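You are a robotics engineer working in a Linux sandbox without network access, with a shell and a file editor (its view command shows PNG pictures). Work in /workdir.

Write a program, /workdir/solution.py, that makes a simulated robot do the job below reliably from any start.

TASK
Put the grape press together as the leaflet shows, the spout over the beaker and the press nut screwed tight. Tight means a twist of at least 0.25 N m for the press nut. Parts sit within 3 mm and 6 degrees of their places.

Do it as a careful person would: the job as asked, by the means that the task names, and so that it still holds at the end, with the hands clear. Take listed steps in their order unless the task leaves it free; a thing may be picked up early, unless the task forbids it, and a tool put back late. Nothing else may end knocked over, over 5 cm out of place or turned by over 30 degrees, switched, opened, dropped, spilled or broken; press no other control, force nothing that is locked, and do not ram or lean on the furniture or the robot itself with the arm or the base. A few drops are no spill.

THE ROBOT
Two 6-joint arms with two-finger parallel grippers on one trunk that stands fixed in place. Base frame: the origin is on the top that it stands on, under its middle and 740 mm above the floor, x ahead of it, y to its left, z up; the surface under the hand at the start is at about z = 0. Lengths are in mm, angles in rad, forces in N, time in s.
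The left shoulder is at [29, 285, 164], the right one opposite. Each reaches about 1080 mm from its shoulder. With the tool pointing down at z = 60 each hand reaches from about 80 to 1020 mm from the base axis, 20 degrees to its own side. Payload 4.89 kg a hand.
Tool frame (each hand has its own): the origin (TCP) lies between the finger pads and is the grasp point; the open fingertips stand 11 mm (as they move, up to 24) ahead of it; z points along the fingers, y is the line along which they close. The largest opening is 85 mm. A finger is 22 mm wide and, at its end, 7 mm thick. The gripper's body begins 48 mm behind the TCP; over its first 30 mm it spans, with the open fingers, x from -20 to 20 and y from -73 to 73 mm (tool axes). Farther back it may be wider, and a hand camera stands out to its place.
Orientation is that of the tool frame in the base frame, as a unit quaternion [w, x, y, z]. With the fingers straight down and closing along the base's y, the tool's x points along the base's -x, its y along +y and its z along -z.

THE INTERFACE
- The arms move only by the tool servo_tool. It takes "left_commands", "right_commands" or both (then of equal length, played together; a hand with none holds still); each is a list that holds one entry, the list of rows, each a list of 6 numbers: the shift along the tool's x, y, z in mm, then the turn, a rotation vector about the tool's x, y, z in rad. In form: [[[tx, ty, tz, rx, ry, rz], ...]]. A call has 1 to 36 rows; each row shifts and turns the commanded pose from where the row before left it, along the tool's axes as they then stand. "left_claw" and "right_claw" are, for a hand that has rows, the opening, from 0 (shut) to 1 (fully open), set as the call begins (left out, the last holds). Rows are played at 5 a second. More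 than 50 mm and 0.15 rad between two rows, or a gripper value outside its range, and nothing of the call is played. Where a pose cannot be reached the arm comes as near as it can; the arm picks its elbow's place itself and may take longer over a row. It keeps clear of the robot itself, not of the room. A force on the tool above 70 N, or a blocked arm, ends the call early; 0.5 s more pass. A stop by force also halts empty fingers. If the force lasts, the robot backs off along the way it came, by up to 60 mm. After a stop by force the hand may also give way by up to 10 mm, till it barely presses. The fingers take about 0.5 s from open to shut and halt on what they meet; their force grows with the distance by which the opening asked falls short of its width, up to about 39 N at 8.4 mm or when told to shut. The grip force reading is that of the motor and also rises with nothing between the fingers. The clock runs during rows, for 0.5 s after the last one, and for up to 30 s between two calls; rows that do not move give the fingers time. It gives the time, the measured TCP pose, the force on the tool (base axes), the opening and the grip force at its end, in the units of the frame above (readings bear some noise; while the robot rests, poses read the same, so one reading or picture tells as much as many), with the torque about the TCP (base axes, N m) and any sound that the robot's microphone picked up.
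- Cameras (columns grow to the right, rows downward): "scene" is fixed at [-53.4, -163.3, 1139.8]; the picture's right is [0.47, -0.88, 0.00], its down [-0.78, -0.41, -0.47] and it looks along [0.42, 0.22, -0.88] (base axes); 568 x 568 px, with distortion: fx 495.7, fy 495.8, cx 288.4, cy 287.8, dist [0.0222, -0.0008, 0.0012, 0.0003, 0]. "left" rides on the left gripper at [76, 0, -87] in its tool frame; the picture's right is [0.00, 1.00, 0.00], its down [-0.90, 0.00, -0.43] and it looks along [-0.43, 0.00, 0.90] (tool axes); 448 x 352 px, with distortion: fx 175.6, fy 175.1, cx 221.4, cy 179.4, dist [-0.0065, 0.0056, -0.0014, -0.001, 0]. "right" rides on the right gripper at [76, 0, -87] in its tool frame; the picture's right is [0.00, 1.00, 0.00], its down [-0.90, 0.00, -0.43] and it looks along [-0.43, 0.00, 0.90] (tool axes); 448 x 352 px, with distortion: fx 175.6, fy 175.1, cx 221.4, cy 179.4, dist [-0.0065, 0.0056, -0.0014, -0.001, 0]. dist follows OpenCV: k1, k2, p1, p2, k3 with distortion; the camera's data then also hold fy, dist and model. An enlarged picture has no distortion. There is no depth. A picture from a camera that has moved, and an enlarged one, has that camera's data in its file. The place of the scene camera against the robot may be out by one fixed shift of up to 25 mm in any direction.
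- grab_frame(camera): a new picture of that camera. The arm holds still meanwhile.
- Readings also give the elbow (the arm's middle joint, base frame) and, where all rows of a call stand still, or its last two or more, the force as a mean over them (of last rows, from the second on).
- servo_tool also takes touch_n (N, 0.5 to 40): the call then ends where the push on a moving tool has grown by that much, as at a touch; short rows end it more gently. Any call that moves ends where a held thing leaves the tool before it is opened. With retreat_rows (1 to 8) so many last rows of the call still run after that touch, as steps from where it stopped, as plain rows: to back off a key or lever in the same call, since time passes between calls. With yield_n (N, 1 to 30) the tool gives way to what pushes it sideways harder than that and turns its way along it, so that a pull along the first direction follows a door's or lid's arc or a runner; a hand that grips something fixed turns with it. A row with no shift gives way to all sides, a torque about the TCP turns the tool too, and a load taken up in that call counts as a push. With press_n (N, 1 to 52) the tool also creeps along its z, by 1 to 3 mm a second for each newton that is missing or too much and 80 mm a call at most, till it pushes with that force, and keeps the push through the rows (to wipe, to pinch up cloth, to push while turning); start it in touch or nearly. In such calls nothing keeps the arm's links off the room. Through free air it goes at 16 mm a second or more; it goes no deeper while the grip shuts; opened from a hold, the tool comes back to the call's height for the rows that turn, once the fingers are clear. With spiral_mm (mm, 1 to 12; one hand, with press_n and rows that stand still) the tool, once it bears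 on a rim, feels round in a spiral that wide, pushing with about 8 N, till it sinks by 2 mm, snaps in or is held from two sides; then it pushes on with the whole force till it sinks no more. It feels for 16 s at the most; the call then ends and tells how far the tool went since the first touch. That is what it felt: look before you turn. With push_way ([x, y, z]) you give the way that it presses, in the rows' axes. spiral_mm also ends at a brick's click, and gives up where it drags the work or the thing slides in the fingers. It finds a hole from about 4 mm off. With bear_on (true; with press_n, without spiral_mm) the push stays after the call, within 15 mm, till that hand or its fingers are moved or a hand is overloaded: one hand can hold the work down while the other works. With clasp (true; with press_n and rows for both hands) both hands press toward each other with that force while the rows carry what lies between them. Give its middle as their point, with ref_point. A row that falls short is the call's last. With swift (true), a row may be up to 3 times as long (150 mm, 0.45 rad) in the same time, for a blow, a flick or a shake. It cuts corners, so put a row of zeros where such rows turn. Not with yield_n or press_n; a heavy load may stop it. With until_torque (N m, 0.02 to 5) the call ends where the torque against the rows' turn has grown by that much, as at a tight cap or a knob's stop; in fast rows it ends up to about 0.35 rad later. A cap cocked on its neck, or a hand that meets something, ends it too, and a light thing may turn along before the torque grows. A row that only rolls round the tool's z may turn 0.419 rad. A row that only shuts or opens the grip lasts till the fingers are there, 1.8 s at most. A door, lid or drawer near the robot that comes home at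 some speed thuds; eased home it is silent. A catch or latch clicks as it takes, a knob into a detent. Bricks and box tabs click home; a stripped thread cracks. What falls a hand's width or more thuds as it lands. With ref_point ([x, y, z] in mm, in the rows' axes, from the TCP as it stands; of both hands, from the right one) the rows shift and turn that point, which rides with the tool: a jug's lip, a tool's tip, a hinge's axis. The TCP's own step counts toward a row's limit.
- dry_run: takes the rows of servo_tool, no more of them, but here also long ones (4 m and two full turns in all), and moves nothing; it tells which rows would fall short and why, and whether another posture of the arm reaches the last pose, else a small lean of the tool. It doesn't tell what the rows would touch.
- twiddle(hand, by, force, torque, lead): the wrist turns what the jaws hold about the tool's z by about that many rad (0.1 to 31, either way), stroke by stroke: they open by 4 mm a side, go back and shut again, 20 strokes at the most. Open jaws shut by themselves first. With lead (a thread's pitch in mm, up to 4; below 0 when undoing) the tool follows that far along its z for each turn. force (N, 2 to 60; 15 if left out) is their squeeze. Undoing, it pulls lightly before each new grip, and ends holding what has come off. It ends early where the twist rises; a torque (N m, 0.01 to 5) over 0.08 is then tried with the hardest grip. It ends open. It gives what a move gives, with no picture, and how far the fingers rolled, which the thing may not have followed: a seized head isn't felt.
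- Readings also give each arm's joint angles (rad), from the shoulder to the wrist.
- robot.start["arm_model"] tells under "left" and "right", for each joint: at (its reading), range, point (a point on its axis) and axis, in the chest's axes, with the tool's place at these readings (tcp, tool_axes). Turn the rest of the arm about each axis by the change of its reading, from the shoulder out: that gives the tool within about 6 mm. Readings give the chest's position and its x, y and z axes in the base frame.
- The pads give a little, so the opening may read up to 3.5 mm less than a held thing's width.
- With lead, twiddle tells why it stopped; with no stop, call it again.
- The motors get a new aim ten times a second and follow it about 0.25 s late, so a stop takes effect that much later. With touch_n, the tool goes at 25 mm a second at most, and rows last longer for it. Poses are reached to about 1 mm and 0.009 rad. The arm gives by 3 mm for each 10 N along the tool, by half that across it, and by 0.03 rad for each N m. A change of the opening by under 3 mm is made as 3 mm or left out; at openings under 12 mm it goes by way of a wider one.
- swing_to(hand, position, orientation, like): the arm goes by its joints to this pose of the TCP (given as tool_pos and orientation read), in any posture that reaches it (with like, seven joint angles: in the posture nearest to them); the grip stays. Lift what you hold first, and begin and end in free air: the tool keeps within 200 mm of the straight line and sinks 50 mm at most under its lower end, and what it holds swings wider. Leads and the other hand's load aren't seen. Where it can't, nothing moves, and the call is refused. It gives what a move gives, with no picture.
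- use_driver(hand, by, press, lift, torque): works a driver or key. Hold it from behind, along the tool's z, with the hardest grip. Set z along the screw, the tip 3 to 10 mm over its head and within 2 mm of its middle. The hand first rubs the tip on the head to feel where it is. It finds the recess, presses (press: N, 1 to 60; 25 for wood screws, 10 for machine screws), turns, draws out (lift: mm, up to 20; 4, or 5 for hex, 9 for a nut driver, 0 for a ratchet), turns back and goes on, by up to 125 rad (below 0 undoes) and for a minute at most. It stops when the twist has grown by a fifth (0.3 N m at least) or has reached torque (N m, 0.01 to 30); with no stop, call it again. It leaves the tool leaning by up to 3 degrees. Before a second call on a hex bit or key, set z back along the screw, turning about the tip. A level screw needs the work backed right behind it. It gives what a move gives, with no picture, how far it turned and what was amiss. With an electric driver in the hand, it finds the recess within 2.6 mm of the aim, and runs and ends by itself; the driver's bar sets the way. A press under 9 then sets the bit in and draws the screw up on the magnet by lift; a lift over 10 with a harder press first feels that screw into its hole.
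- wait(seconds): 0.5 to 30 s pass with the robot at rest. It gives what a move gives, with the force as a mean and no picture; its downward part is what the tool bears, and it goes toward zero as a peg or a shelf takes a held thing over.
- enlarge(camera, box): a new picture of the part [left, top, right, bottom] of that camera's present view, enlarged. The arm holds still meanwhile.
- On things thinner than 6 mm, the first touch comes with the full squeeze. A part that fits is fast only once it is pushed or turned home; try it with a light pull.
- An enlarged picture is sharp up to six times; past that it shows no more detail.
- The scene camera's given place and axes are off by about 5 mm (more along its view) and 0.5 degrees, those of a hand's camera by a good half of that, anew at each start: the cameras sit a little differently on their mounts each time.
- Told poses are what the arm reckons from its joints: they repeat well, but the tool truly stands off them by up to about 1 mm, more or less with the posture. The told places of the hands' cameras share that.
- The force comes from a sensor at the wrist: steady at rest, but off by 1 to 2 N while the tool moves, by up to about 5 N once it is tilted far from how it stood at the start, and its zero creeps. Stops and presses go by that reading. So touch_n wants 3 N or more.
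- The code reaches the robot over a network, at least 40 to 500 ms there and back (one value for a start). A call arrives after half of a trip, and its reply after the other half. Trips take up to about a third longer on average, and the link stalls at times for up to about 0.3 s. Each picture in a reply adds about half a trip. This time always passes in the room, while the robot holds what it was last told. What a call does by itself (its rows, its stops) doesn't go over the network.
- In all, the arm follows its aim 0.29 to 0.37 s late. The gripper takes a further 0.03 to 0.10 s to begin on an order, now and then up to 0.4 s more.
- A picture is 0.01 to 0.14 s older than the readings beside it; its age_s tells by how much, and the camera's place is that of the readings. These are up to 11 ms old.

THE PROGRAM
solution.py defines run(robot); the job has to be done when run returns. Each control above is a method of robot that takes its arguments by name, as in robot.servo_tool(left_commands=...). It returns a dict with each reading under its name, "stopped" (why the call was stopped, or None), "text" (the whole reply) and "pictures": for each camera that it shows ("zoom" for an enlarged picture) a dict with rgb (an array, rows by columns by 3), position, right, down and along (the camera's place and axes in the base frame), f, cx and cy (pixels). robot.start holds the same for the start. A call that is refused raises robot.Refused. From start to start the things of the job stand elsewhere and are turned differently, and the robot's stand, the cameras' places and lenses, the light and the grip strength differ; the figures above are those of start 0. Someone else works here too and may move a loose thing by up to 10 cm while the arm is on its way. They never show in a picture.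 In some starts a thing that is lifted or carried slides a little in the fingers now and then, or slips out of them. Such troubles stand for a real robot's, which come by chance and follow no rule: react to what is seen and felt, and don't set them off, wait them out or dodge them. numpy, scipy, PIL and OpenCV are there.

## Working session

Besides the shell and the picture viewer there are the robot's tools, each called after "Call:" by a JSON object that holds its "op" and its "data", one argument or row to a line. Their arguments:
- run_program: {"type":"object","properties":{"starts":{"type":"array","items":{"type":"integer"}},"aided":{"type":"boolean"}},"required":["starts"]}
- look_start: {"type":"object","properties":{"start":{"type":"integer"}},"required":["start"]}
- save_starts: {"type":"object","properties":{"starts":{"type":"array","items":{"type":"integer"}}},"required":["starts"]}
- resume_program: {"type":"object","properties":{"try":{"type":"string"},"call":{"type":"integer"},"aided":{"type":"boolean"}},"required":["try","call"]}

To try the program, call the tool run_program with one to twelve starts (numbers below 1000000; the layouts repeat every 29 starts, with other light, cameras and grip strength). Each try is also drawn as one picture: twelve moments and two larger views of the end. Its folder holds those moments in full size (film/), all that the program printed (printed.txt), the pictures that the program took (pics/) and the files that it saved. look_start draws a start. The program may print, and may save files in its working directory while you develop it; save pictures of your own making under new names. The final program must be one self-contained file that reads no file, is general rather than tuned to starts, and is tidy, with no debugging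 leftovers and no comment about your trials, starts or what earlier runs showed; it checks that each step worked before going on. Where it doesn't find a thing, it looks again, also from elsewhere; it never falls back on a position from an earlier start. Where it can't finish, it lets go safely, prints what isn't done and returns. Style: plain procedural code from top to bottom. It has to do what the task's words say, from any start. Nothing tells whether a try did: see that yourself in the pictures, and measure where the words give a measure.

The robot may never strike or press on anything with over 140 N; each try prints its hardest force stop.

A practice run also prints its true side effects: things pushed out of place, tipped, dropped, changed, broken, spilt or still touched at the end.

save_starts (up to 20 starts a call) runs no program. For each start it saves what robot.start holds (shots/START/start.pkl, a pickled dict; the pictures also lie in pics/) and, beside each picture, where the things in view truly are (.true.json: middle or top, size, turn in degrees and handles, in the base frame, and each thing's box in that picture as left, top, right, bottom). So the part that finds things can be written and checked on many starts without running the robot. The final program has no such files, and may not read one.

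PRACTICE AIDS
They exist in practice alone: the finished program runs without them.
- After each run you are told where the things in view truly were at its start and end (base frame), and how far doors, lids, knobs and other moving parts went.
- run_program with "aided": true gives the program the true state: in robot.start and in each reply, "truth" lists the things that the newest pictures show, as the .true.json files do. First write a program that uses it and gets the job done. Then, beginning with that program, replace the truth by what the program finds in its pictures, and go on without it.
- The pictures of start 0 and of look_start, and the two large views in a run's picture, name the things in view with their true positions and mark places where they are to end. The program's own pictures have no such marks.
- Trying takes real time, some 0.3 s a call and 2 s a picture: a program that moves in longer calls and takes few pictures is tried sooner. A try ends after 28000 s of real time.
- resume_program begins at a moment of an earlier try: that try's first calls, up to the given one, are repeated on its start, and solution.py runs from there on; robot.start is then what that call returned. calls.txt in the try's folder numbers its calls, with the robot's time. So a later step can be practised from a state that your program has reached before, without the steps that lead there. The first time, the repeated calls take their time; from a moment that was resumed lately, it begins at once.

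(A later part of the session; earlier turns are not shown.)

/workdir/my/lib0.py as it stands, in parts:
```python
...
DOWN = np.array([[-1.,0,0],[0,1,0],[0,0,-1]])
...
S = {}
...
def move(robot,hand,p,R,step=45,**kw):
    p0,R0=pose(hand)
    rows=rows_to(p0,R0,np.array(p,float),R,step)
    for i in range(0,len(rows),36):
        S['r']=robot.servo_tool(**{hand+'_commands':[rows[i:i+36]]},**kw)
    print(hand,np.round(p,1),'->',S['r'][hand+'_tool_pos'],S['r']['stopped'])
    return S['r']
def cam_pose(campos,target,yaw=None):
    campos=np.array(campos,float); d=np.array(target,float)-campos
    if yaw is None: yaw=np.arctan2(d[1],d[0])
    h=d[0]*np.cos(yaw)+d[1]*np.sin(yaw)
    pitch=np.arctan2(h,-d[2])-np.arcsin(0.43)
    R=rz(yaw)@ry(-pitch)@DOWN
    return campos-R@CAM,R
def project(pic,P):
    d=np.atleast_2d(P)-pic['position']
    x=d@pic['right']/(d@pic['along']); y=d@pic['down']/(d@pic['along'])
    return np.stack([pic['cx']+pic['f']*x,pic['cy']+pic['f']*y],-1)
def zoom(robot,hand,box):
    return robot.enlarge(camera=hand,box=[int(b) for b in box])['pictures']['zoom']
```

View /workdir/runs/004_start0/pics/003_left.png

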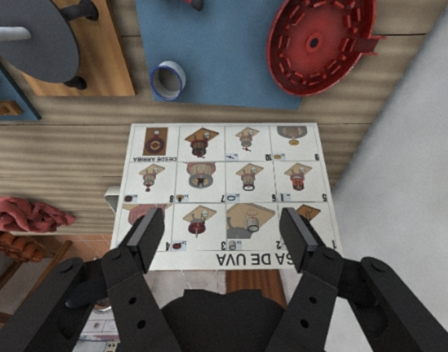

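View /workdir/runs/004_start0/leaf.png

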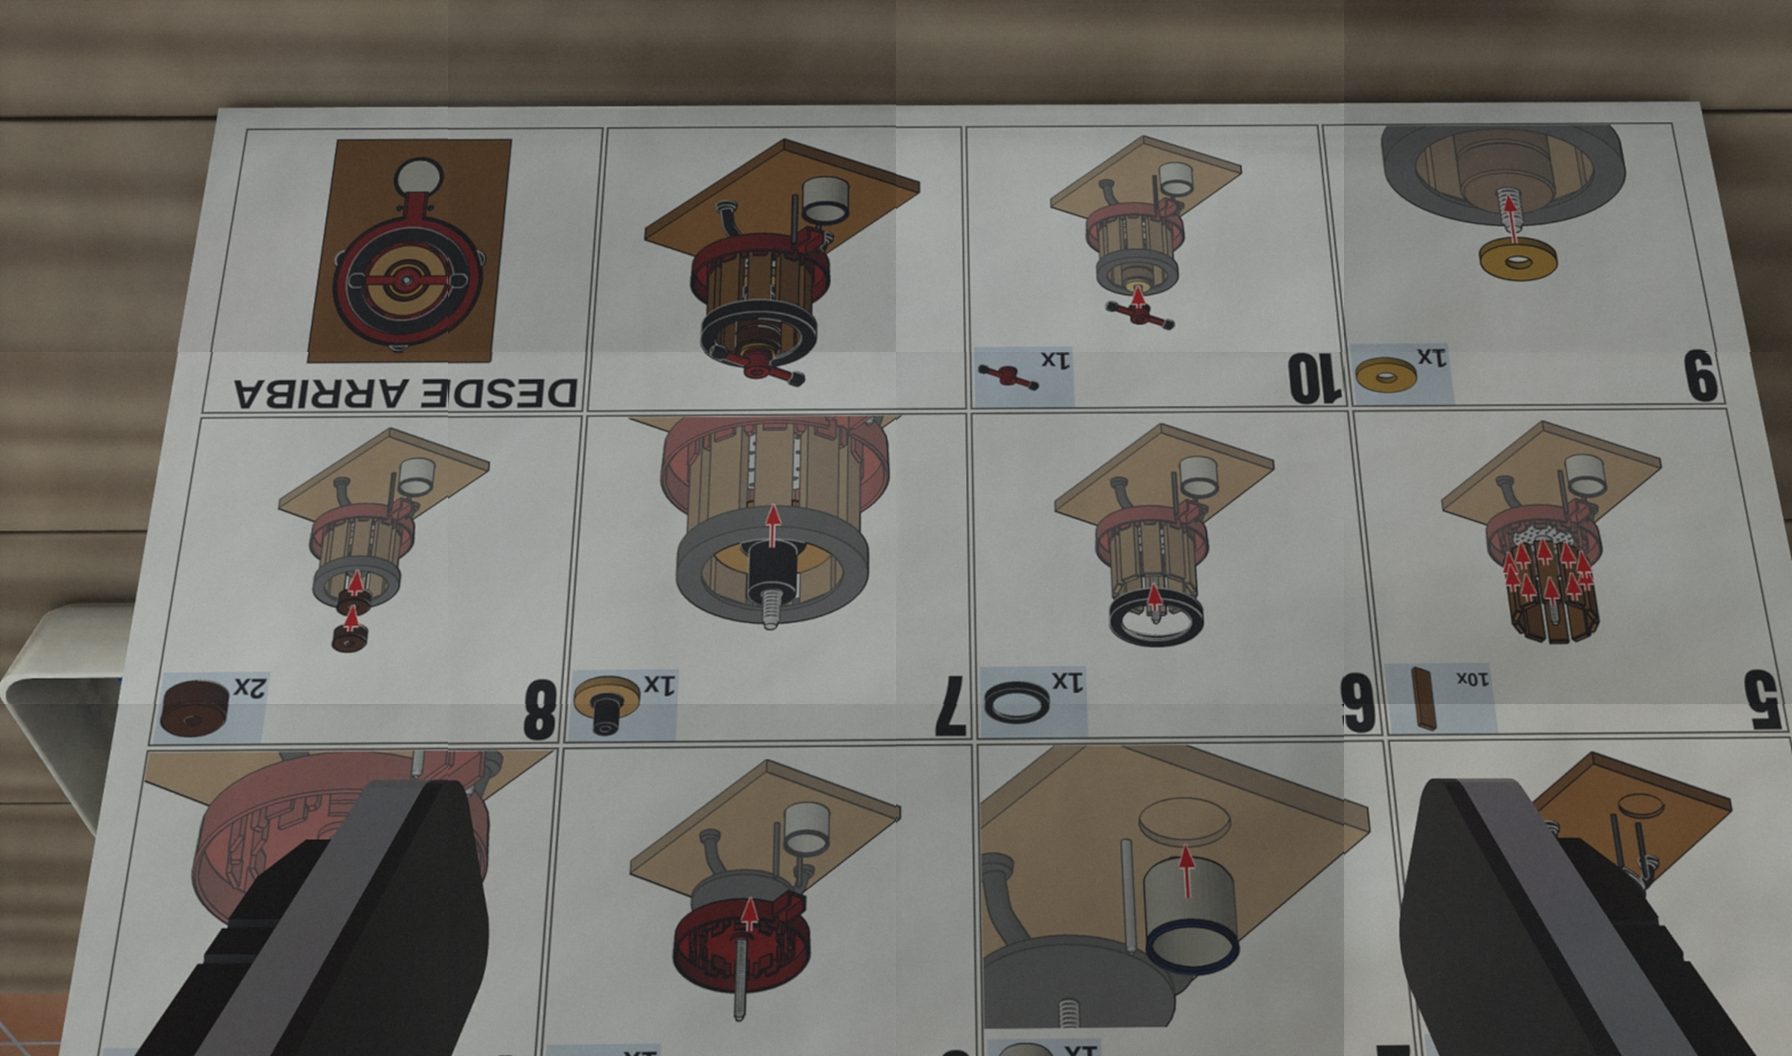

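```bash
cd /workdir; cat my/lib0.py > solution.py; cat >> solution.py <<'E'
from PIL import Image
def mosaic(robot,hand,box,nx,ny,name,flip=True):
    l,t,r,b=box; w=(r-l)//nx; h=(b-t)//ny
    ims=[np.hstack([zoom(robot,hand,[l+i*w,t+j*h,l+i*w+w,t+j*h+h])['rgb'] for i in range(nx)]) for j in range(ny)]
    im=np.vstack(ims)
    Image.fromarray(im[::-1,::-1] if flip else im).save(name)
def run(robot):
    S['r']=robot.start
    move(robot,'left',[420,250,380],DOWN)
    p,R=cam_pose([430,330,380],[690,330,260])
    move(robot,'left',p,R)
    g=robot.grab_frame(camera='left')['pictures']['left']
    mosaic(robot,'left',[84,0,364,198],4,3,'leaf.png')
    # parts
    move(robot,'left',[400,330,380],DOWN)
    for name,t,c in [('pan',[403,500,27],[403,480,250]),('nut',[330,245,20],[330,245,250]),('wash',[229,323,25],[260,323,250]),('hoop',[210,463,22],[260,440,280]),('stand',[350,70,60],[320,70,400])]:
        p,R=cam_pose(c,np.array(t)+[40,0,0],0.0)
        move(robot,'left',p,R)
        g=robot.grab_frame(camera='left')['pictures']['left']
        u,v=project(g,np.array(t,float))[0]
        mosaic(robot,'left',[int(u-84),int(v-66),int(u-84)+168,int(v-66)+132],2,2,name+'.png')
E
```

```text
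(no output)
```

Call:
{"op": "run_program", "data": {
  "starts": [0]
}}

```text
start 0: the program ran to its end; ended at 29 s after 46 calls; force stops 0; side effects: none; picture: runs/005_start0/film.png
truly, at the start (base frame, mm): press stand middle [350.0, 70.0, 112.0], turned -90.0 degrees; juice pan middle [403.0, 500.0, 27.0], turned 178.0 degrees; top hoop middle [210.0, 463.0, 22.0], turned -22.0 degrees; enamel beaker middle [454.0, 240.0, 38.0], turned -94.0 degrees; thrust washer middle [229.0, 323.0, 25.0], turned -94.0 degrees; stave middle [453.0, -102.0, 64.0], turned -90.0 degrees; stave middle [453.0, -158.0, 64.0], turned -90.0 degrees; stave middle [454.0, -214.0, 64.0], turned -90.0 degrees; stave middle [454.0, -270.0, 64.0], turned -90.0 degrees; stave middle [454.0, -326.0, 64.0], turned -90.0 degrees; stave middle [508.0, -101.0, 64.0], turned -90.0 degrees; stave middle [508.0, -157.0, 64.0], turned -90.0 degrees; stave middle [509.0, -213.0, 64.0], turned -90.0 degrees; stave middle [509.0, -269.0, 64.0], turned -90.0 degrees; stave middle [509.0, -325.0, 64.0], turned -90.0 degrees; strainer disc middle [358.0, -129.0, 23.0], turned -90.0 degrees
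truly, at the end (base frame, mm): press stand middle [350.0, 70.0, 112.0], turned -90.0 degrees; juice pan middle [403.0, 500.0, 27.0], turned 178.0 degrees; top hoop middle [210.0, 463.0, 22.0], turned -22.0 degrees; enamel beaker middle [454.0, 240.0, 38.0], turned -94.0 degrees; thrust washer middle [229.0, 323.0, 25.0], turned -94.0 degrees; stave middle [453.0, -102.0, 64.0], turned -90.0 degrees; stave middle [453.0, -158.0, 64.0], turned -90.0 degrees; stave middle [454.0, -214.0, 64.0], turned -90.0 degrees; stave middle [454.0, -270.0, 64.0], turned -90.0 degrees; stave middle [454.0, -326.0, 64.0], turned -90.0 degrees; stave middle [508.0, -101.0, 64.0], turned -90.0 degrees; stave middle [508.0, -157.0, 64.0], turned -90.0 degrees; stave middle [509.0, -213.0, 64.0], turned -90.0 degrees; stave middle [509.0, -269.0, 64.0], turned -90.0 degrees; stave middle [509.0, -325.0, 64.0], turned -90.0 degrees; strainer disc middle [358.0, -129.0, 23.0], turned -90.0 degrees
left [420 250 380] -> [419.5, 250.0, 380.4] None
left [544.1 330.  361.7] -> [544.8, 329.9, 361.5] None
left [400 330 380] -> [399.7, 329.9, 380.9] None
left [453.4 480.  146. ] -> [452.5, 479.5, 144.2] None
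left [379.8 245.  145.8] -> [380.5, 245.0, 145.4] None
left [295.6 323.  140.1] -> [294.9, 322.3, 139.9] None
left [286.9 440.  167.6] -> [287.3, 439.9, 168.3] None
left [373.   70.  297.4] -> [372.5, 70.1, 296.6] None
```

View /workdir/runs/005_start0/leaf.png

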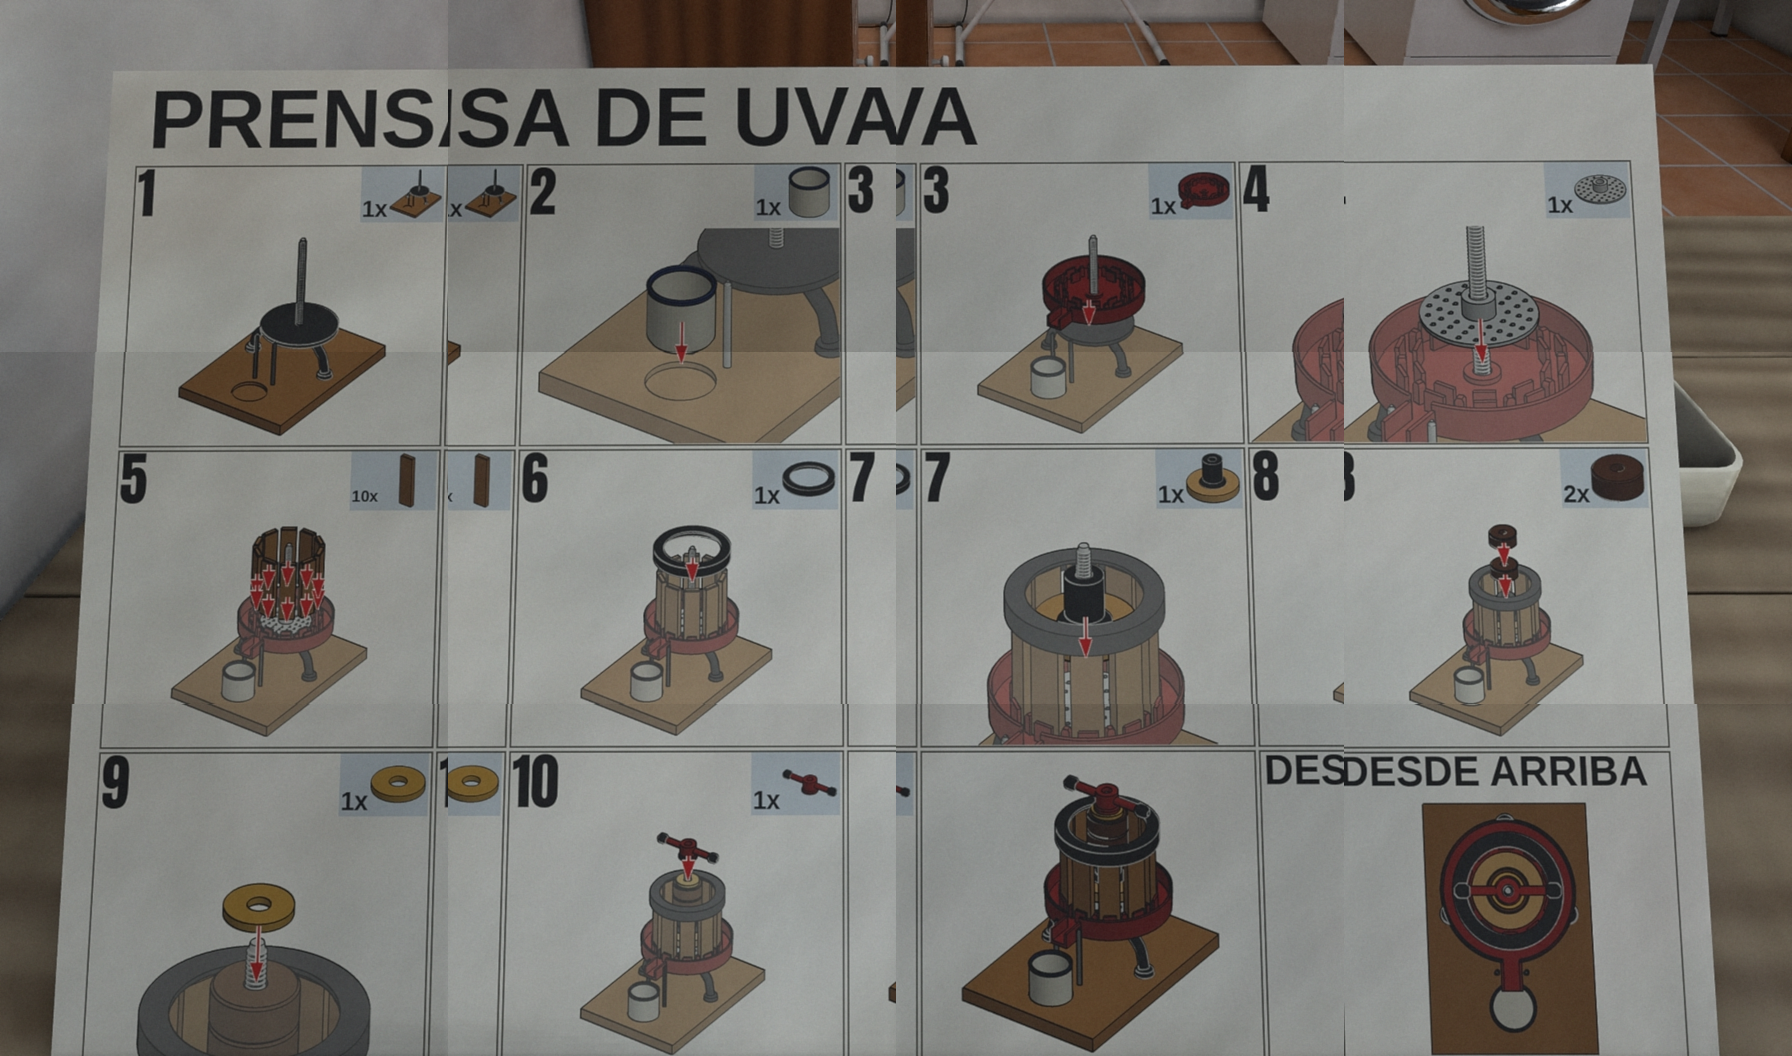

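```bash
cd /workdir; python3 -c "
from PIL import Image
import numpy as np
a=[np.array(Image.open(f'runs/005_start0/{n}.png')) for n in ['pan','nut','wash','hoop']]
Image.fromarray(np.vstack([np.hstack(a[:2]),np.hstack(a[2:])])).save('my/v.png')"
```

```text
(no output)
```

View /workdir/my/v.png

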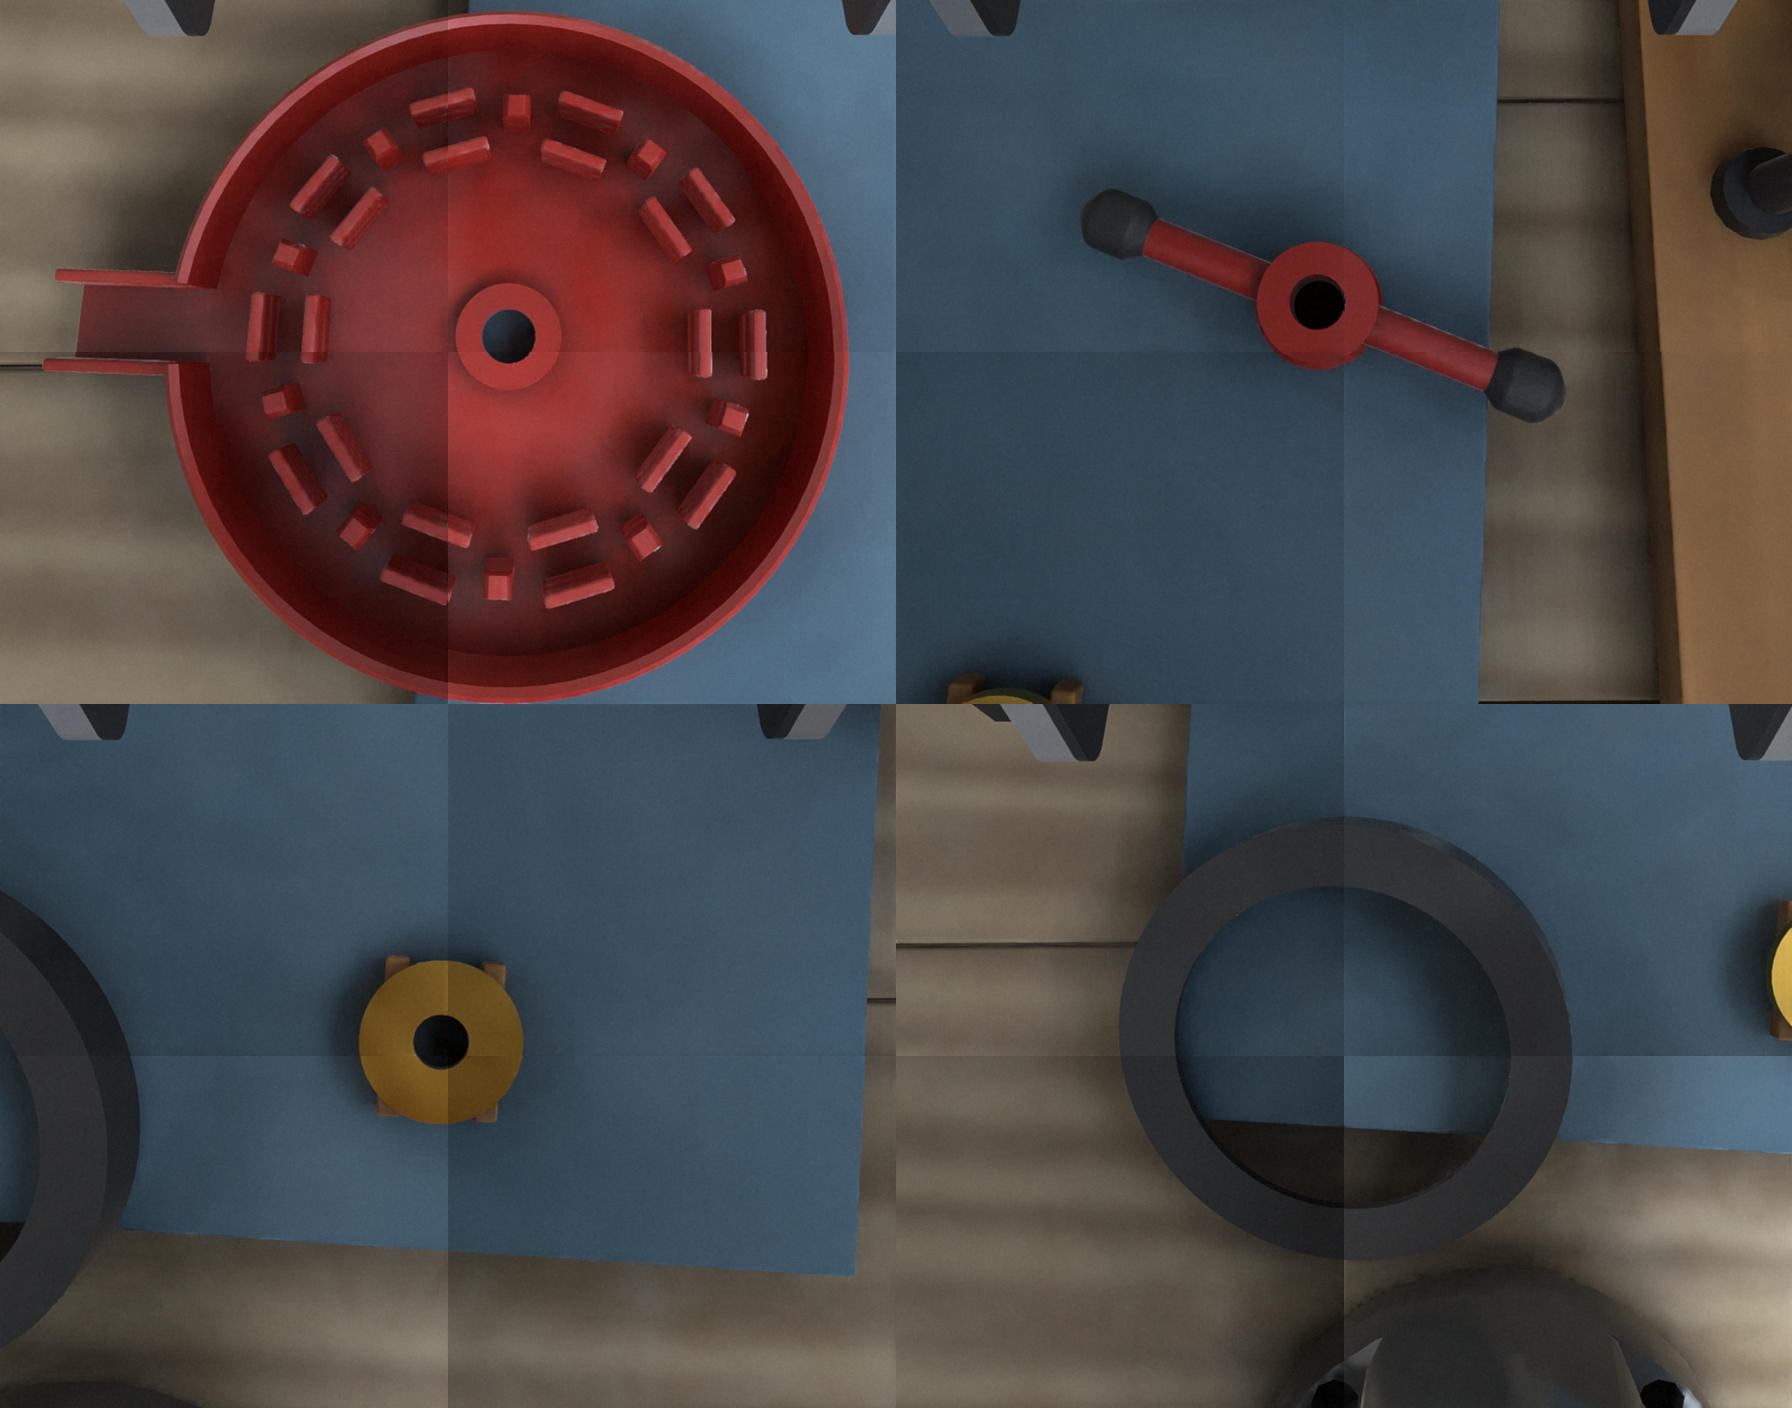

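View /workdir/runs/005_start0/stand.png

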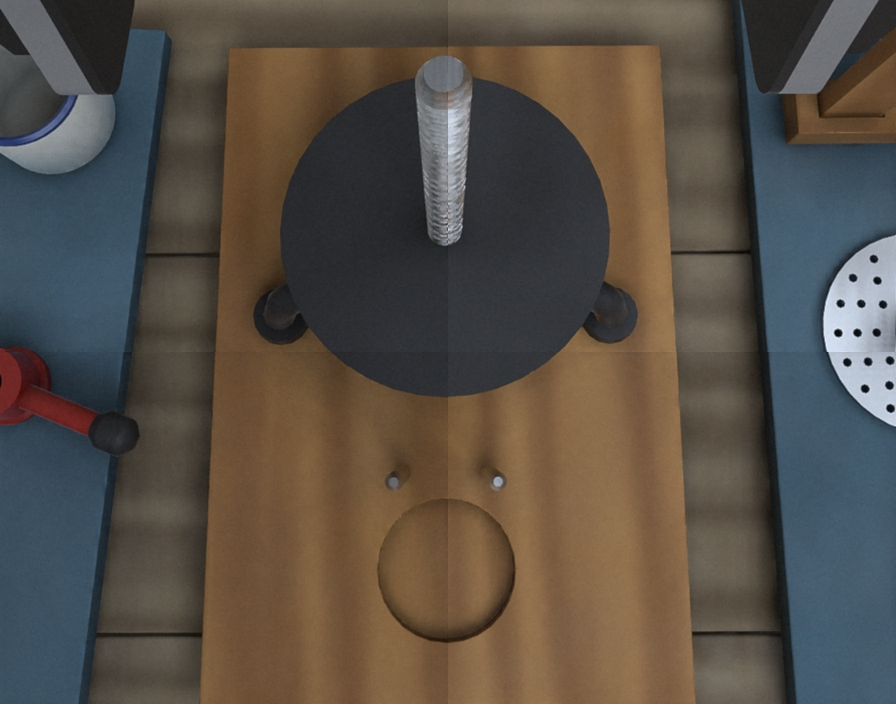

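View /workdir/runs/005_start0/film.png

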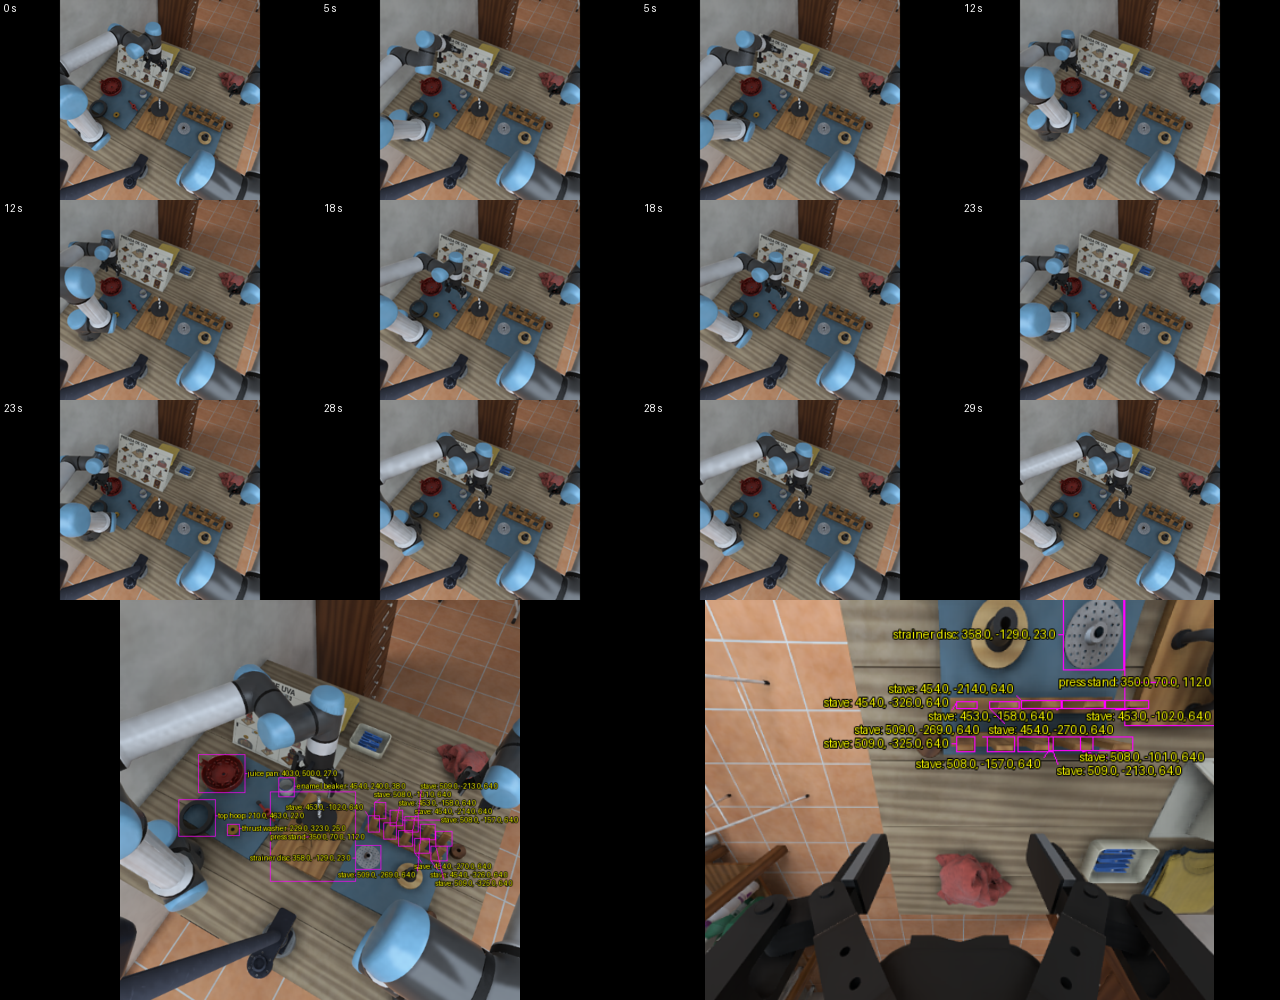

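```bash
cd /workdir; cat my/lib0.py > solution.py; cat >> solution.py <<'E'
from PIL import Image
import pickle, json
def shot(robot,hand,name,t,c,yaw=None,half=56,lead=0):
    p,R=cam_pose(c,np.array(t)+[0,0,lead],yaw)
    move(robot,hand,p,R)
    g=robot.grab_frame(camera=hand)
    json.dump(g.get('truth'),open(name+'_truth.json','w'))
    g=g['pictures'][hand]
    u,v=project(g,np.array(t,float))[0]
    z=zoom(robot,hand,[u-half,v-half*352/448,u+half,v+half*352/448])
    pickle.dump(z,open(name+'.pkl','wb'))
    Image.fromarray(z['rgb'][::-1,::-1]).save(name+'.png')
def run(robot):
    S['r']=robot.start
    print(robot.start.get('truth'))
    move(robot,'left',[420,350,380],DOWN)
    move(robot,'right',[400,-250,380],DOWN)
    shot(robot,'right','all',[350,-250,20],[300,-250,480],0.0,half=110)
    shot(robot,'right','rack',[480,-214,64],[440,-214,380],0.0,half=100)
    shot(robot,'right','rack2',[454,-158,64],[330,-200,290],0.0,half=40)
    shot(robot,'right','rack3',[454,-326,64],[454,-480,250],None,half=40)
    shot(robot,'right','disc',[358,-129,23],[260,-129,220],0.0,half=45)
    shot(robot,'right','plate',[355,-310,40],[260,-300,230],0.0,half=45)
    move(robot,'right',[300,-150,380],DOWN)
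    shot(robot,'right','stand1',[350,70,110],[330,-200,300],None,half=100)
    shot(robot,'right','stand2',[390,70,200],[390,-130,300],None,half=40)
    shot(robot,'right','stand3',[290,70,50],[290,-130,260],None,half=50)
E
```

```text
(no output)
```

Call:
{"op": "run_program", "data": {
  "starts": [0],
  "aided": true
}}

```text
start 0: the program ran to its end; ended at 30 s after 30 calls; force stops 0; side effects: none; picture: runs/006_start0/film.png
truly, at the start (base frame, mm): press stand middle [350.0, 70.0, 112.0], turned -90.0 degrees; juice pan middle [403.0, 500.0, 27.0], turned 178.0 degrees; top hoop middle [210.0, 463.0, 22.0], turned -22.0 degrees; enamel beaker middle [454.0, 240.0, 38.0], turned -94.0 degrees; thrust washer middle [229.0, 323.0, 25.0], turned -94.0 degrees; stave middle [453.0, -102.0, 64.0], turned -90.0 degrees; stave middle [453.0, -158.0, 64.0], turned -90.0 degrees; stave middle [454.0, -214.0, 64.0], turned -90.0 degrees; stave middle [454.0, -270.0, 64.0], turned -90.0 degrees; stave middle [454.0, -326.0, 64.0], turned -90.0 degrees; stave middle [508.0, -101.0, 64.0], turned -90.0 degrees; stave middle [508.0, -157.0, 64.0], turned -90.0 degrees; stave middle [509.0, -213.0, 64.0], turned -90.0 degrees; stave middle [509.0, -269.0, 64.0], turned -90.0 degrees; stave middle [509.0, -325.0, 64.0], turned -90.0 degrees; strainer disc middle [358.0, -129.0, 23.0], turned -90.0 degrees
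truly, at the end (base frame, mm): press stand middle [350.0, 70.0, 112.0], turned -90.0 degrees; juice pan middle [403.0, 500.0, 27.0], turned 178.0 degrees; top hoop middle [210.0, 463.0, 22.0], turned -22.0 degrees; enamel beaker middle [454.0, 240.0, 38.0], turned -94.0 degrees; thrust washer middle [229.0, 323.0, 25.0], turned -94.0 degrees; stave middle [453.0, -102.0, 64.0], turned -90.0 degrees; stave middle [453.0, -158.0, 64.0], turned -90.0 degrees; stave middle [454.0, -214.0, 64.0], turned -90.0 degrees; stave middle [508.0, -101.0, 64.0], turned -90.0 degrees; stave middle [508.0, -157.0, 64.0], turned -90.0 degrees; stave middle [509.0, -213.0, 64.0], turned -90.0 degrees; stave middle [509.0, -269.0, 64.0], turned -90.0 degrees; stave middle [509.0, -325.0, 64.0], turned -90.0 degrees; strainer disc middle [358.0, -129.0, 23.0], turned -90.0 degrees; pressing plate middle [359.0, -274.0, 42.0], turned -90.0 degrees; spacer block middle [261.0, -375.0, 21.0], turned 37.0 degrees
'yaw': -22.0, 'tilt': 12, 'foot_top_z': [-3.0, 47.0]}, {'name': 'enamel beaker', 'centre': [454.0, 240.0, 38.0], 'size': [52.0, 52.0, 47.0], 'yaw': -94.0, 'tilt': 0, 'foot_top_z': [14.0, 61.0]}, {'name': 'thrust washer', 'centre': [229.0, 323.0, 25.0], 'size': [41.0, 39.0, 5.0], 'yaw': -94.0, 'tilt': 0, 'foot_top_z': [22.0, 27.0]}, {'name': 'stave', 'centre': [453.0, -102.0, 64.0], 'size': [26.0, 9.0, 100.0], 'yaw': -90.0, 'tilt': 0, 'foot_top_z': [14.0, 114.0]}, {'name': 'stave', 'centre': [453.0, -158.0, 64.0], 'size': [26.0, 9.0, 100.0], 'yaw': -90.0, 'tilt': 0, 'foot_top_z': [14.0, 114.0]}, {'name': 'stave', 'centre': [454.0, -214.0, 64.0], 'size': [26.0, 9.0, 100.0], 'yaw': -90.0, 'tilt': 0, 'foot_top_z': [14.0, 114.0]}, {'name': 'stave', 'centre': [454.0, -270.0, 64.0], 'size':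 [26.0, 9.0, 100.0], 'yaw': -90.0, 'tilt': 0, 'foot_top_z': [14.0, 114.0]}, {'name': 'stave', 'centre': [454.0, -326.0, 64.0], 'size': [26.0, 9.0, 100.0], 'yaw': -90.0, 'tilt': 0, 'foot_top_z': [14.0, 114.0]}, {'name': 'stave', 'centre': [508.0, -101.0, 64.0], 'size': [26.0, 9.0, 100.0], 'yaw': -90.0, 'tilt': 0, 'foot_top_z': [14.0, 114.0]}, {'name': 'stave', 'centre': [508.0, -157.0, 64.0], 'size': [26.0, 9.0, 100.0], 'yaw': -90.0, 'tilt': 0, 'foot_top_z': [14.0, 114.0]}, {'name': 'stave', 'centre': [509.0, -213.0, 64.0], 'size': [26.0, 9.0, 100.0], 'yaw': -90.0, 'tilt': 0, 'foot_top_z': [14.0, 114.0]}, {'name': 'stave', 'centre': [509.0, -269.0, 64.0], 'size': [26.0, 9.0, 100.0], 'yaw': -90.0, 'tilt': 0, 'foot_top_z': [14.0, 114.0]}, {'name': 'stave', 'centre': [509.0, -325.0, 64.0], 'size': [26.0, 9.0, 100.0], 'yaw': -90.0, 'tilt': 0, 'foot_top_z': [14.0, 114.0]}, {'name': 'strainer disc', 'centre': [358.0, -129.0, 23.0], 'size': [85.0, 85.0, 17.0], 'yaw': -90.0, 'tilt': 0, 'foot_top_z': [14.0, 31.0]}]
left [420 350 380] -> [419.5, 349.0, 380.8] None
right [ 400 -250  380] -> [399.0, -250.0, 380.1] None
right [ 343.  -250.   372.8] -> [344.1, -250.3, 373.7] None
right [ 484.9 -214.   273.6] -> [484.2, -213.4, 272.5] None
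right [ 410.9 -200.   207.5] -> [410.6, -200.4, 208.3] None
right [ 454.  -385.   184.2] -> [454.1, -385.0, 184.0] None
right [ 337.5 -129.   134.3] -> [338.0, -128.3, 133.4] None
right [ 337.7 -300.   144.5] -> [338.4, -299.6, 143.9] None
right [ 300 -150  380] -> [297.9, -150.2, 380.0] None
right [338.  -91.3 261.6] -> [338.0, -91.2, 261.7] None
right [390.  -16.6 278.2] -> [390.2, -16.0, 277.1] None
right [290.  -30.7 201. ] -> [289.7, -31.3, 201.3] None
```

```bash
cd /workdir; cat > my/sheet.py <<'E'
import sys,numpy as np,cv2
# usage: sheet.py out cols scale files...
out,cols,scale=sys.argv[1],int(sys.argv[2]),float(sys.argv[3])
ims=[]
for f in sys.argv[4:]:
    im=cv2.imread(f); im=cv2.resize(im,None,fx=scale,fy=scale,interpolation=cv2.INTER_AREA if scale<1 else cv2.INTER_CUBIC)
    cv2.putText(im,f.split('/')[-1][:-4],(4,14),0,0.45,(0,255,255),1); ims.append(im)
h=max(i.shape[0] for i in ims); w=max(i.shape[1] for i in ims)
S=np.zeros((h*((len(ims)+cols-1)//cols),w*cols,3),np.uint8)
for k,im in enumerate(ims): S[k//cols*h:k//cols*h+im.shape[0],k%cols*w:k%cols*w+im.shape[1]]=im
cv2.imwrite(out,S)
E
cd runs/006_start0; python3 ../../my/sheet.py ../../my/v.png 3 1.3 all.png rack.png rack2.png rack3.png disc.png plate.png stand1.png stand2.png stand3.png; cat all_truth.json plate_truth.json | tr '}' '\n' | grep -v stave
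```

```text
[{"name": "press stand", "centre": [350.0, 70.0, 112.0], "size": [190.0, 270.0, 225.0], "yaw": -90.0, "tilt": 0, "foot_top_z": [0.0, 225.0]
, {"name": "juice pan", "centre": [403.0, 500.0, 27.0], "size": [157.0, 186.0, 26.0], "yaw": 178.0, "tilt": 0, "foot_top_z": [14.0, 40.0]
, {"name": "top hoop", "centre": [210.0, 463.0, 22.0], "size": [130.0, 130.0, 18.0], "yaw": -22.0, "tilt": 12, "foot_top_z": [-3.0, 47.0]
, {"name": "enamel beaker", "centre": [454.0, 240.0, 38.0], "size": [52.0, 52.0, 47.0], "yaw": -94.0, "tilt": 0, "foot_top_z": [14.0, 61.0]
, {"name": "thrust washer", "centre": [229.0, 323.0, 25.0], "size": [41.0, 39.0, 5.0], "yaw": -94.0, "tilt": 0, "foot_top_z": [22.0, 27.0]
, {"name": "strainer disc", "centre": [358.0, -129.0, 23.0], "size": [85.0, 85.0, 17.0], "yaw": -90.0, "tilt": 0, "foot_top_z": [14.0, 31.0]
][{"name": "press stand", "centre": [350.0, 70.0, 112.0], "size": [190.0, 270.0, 225.0], "yaw": -90.0, "tilt": 0, "foot_top_z": [0.0, 225.0]
, {"name": "juice pan", "centre": [403.0, 500.0, 27.0], "size": [157.0, 186.0, 26.0], "yaw": 178.0, "tilt": 0, "foot_top_z": [14.0, 40.0]
, {"name": "top hoop", "centre": [210.0, 463.0, 22.0], "size": [130.0, 130.0, 18.0], "yaw": -22.0, "tilt": 12, "foot_top_z": [-3.0, 47.0]
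, {"name": "enamel beaker", "centre": [454.0, 240.0, 38.0], "size": [52.0, 52.0, 47.0], "yaw": -94.0, "tilt": 0, "foot_top_z": [14.0, 61.0]
, {"name": "thrust washer", "centre": [229.0, 323.0, 25.0], "size": [41.0, 39.0, 5.0], "yaw": -94.0, "tilt": 0, "foot_top_z": [22.0, 27.0]
, {"name": "strainer disc", "centre": [358.0, -129.0, 23.0], "size": [85.0, 85.0, 17.0], "yaw": -90.0, "tilt": 0, "foot_top_z": [14.0, 31.0]
]
```

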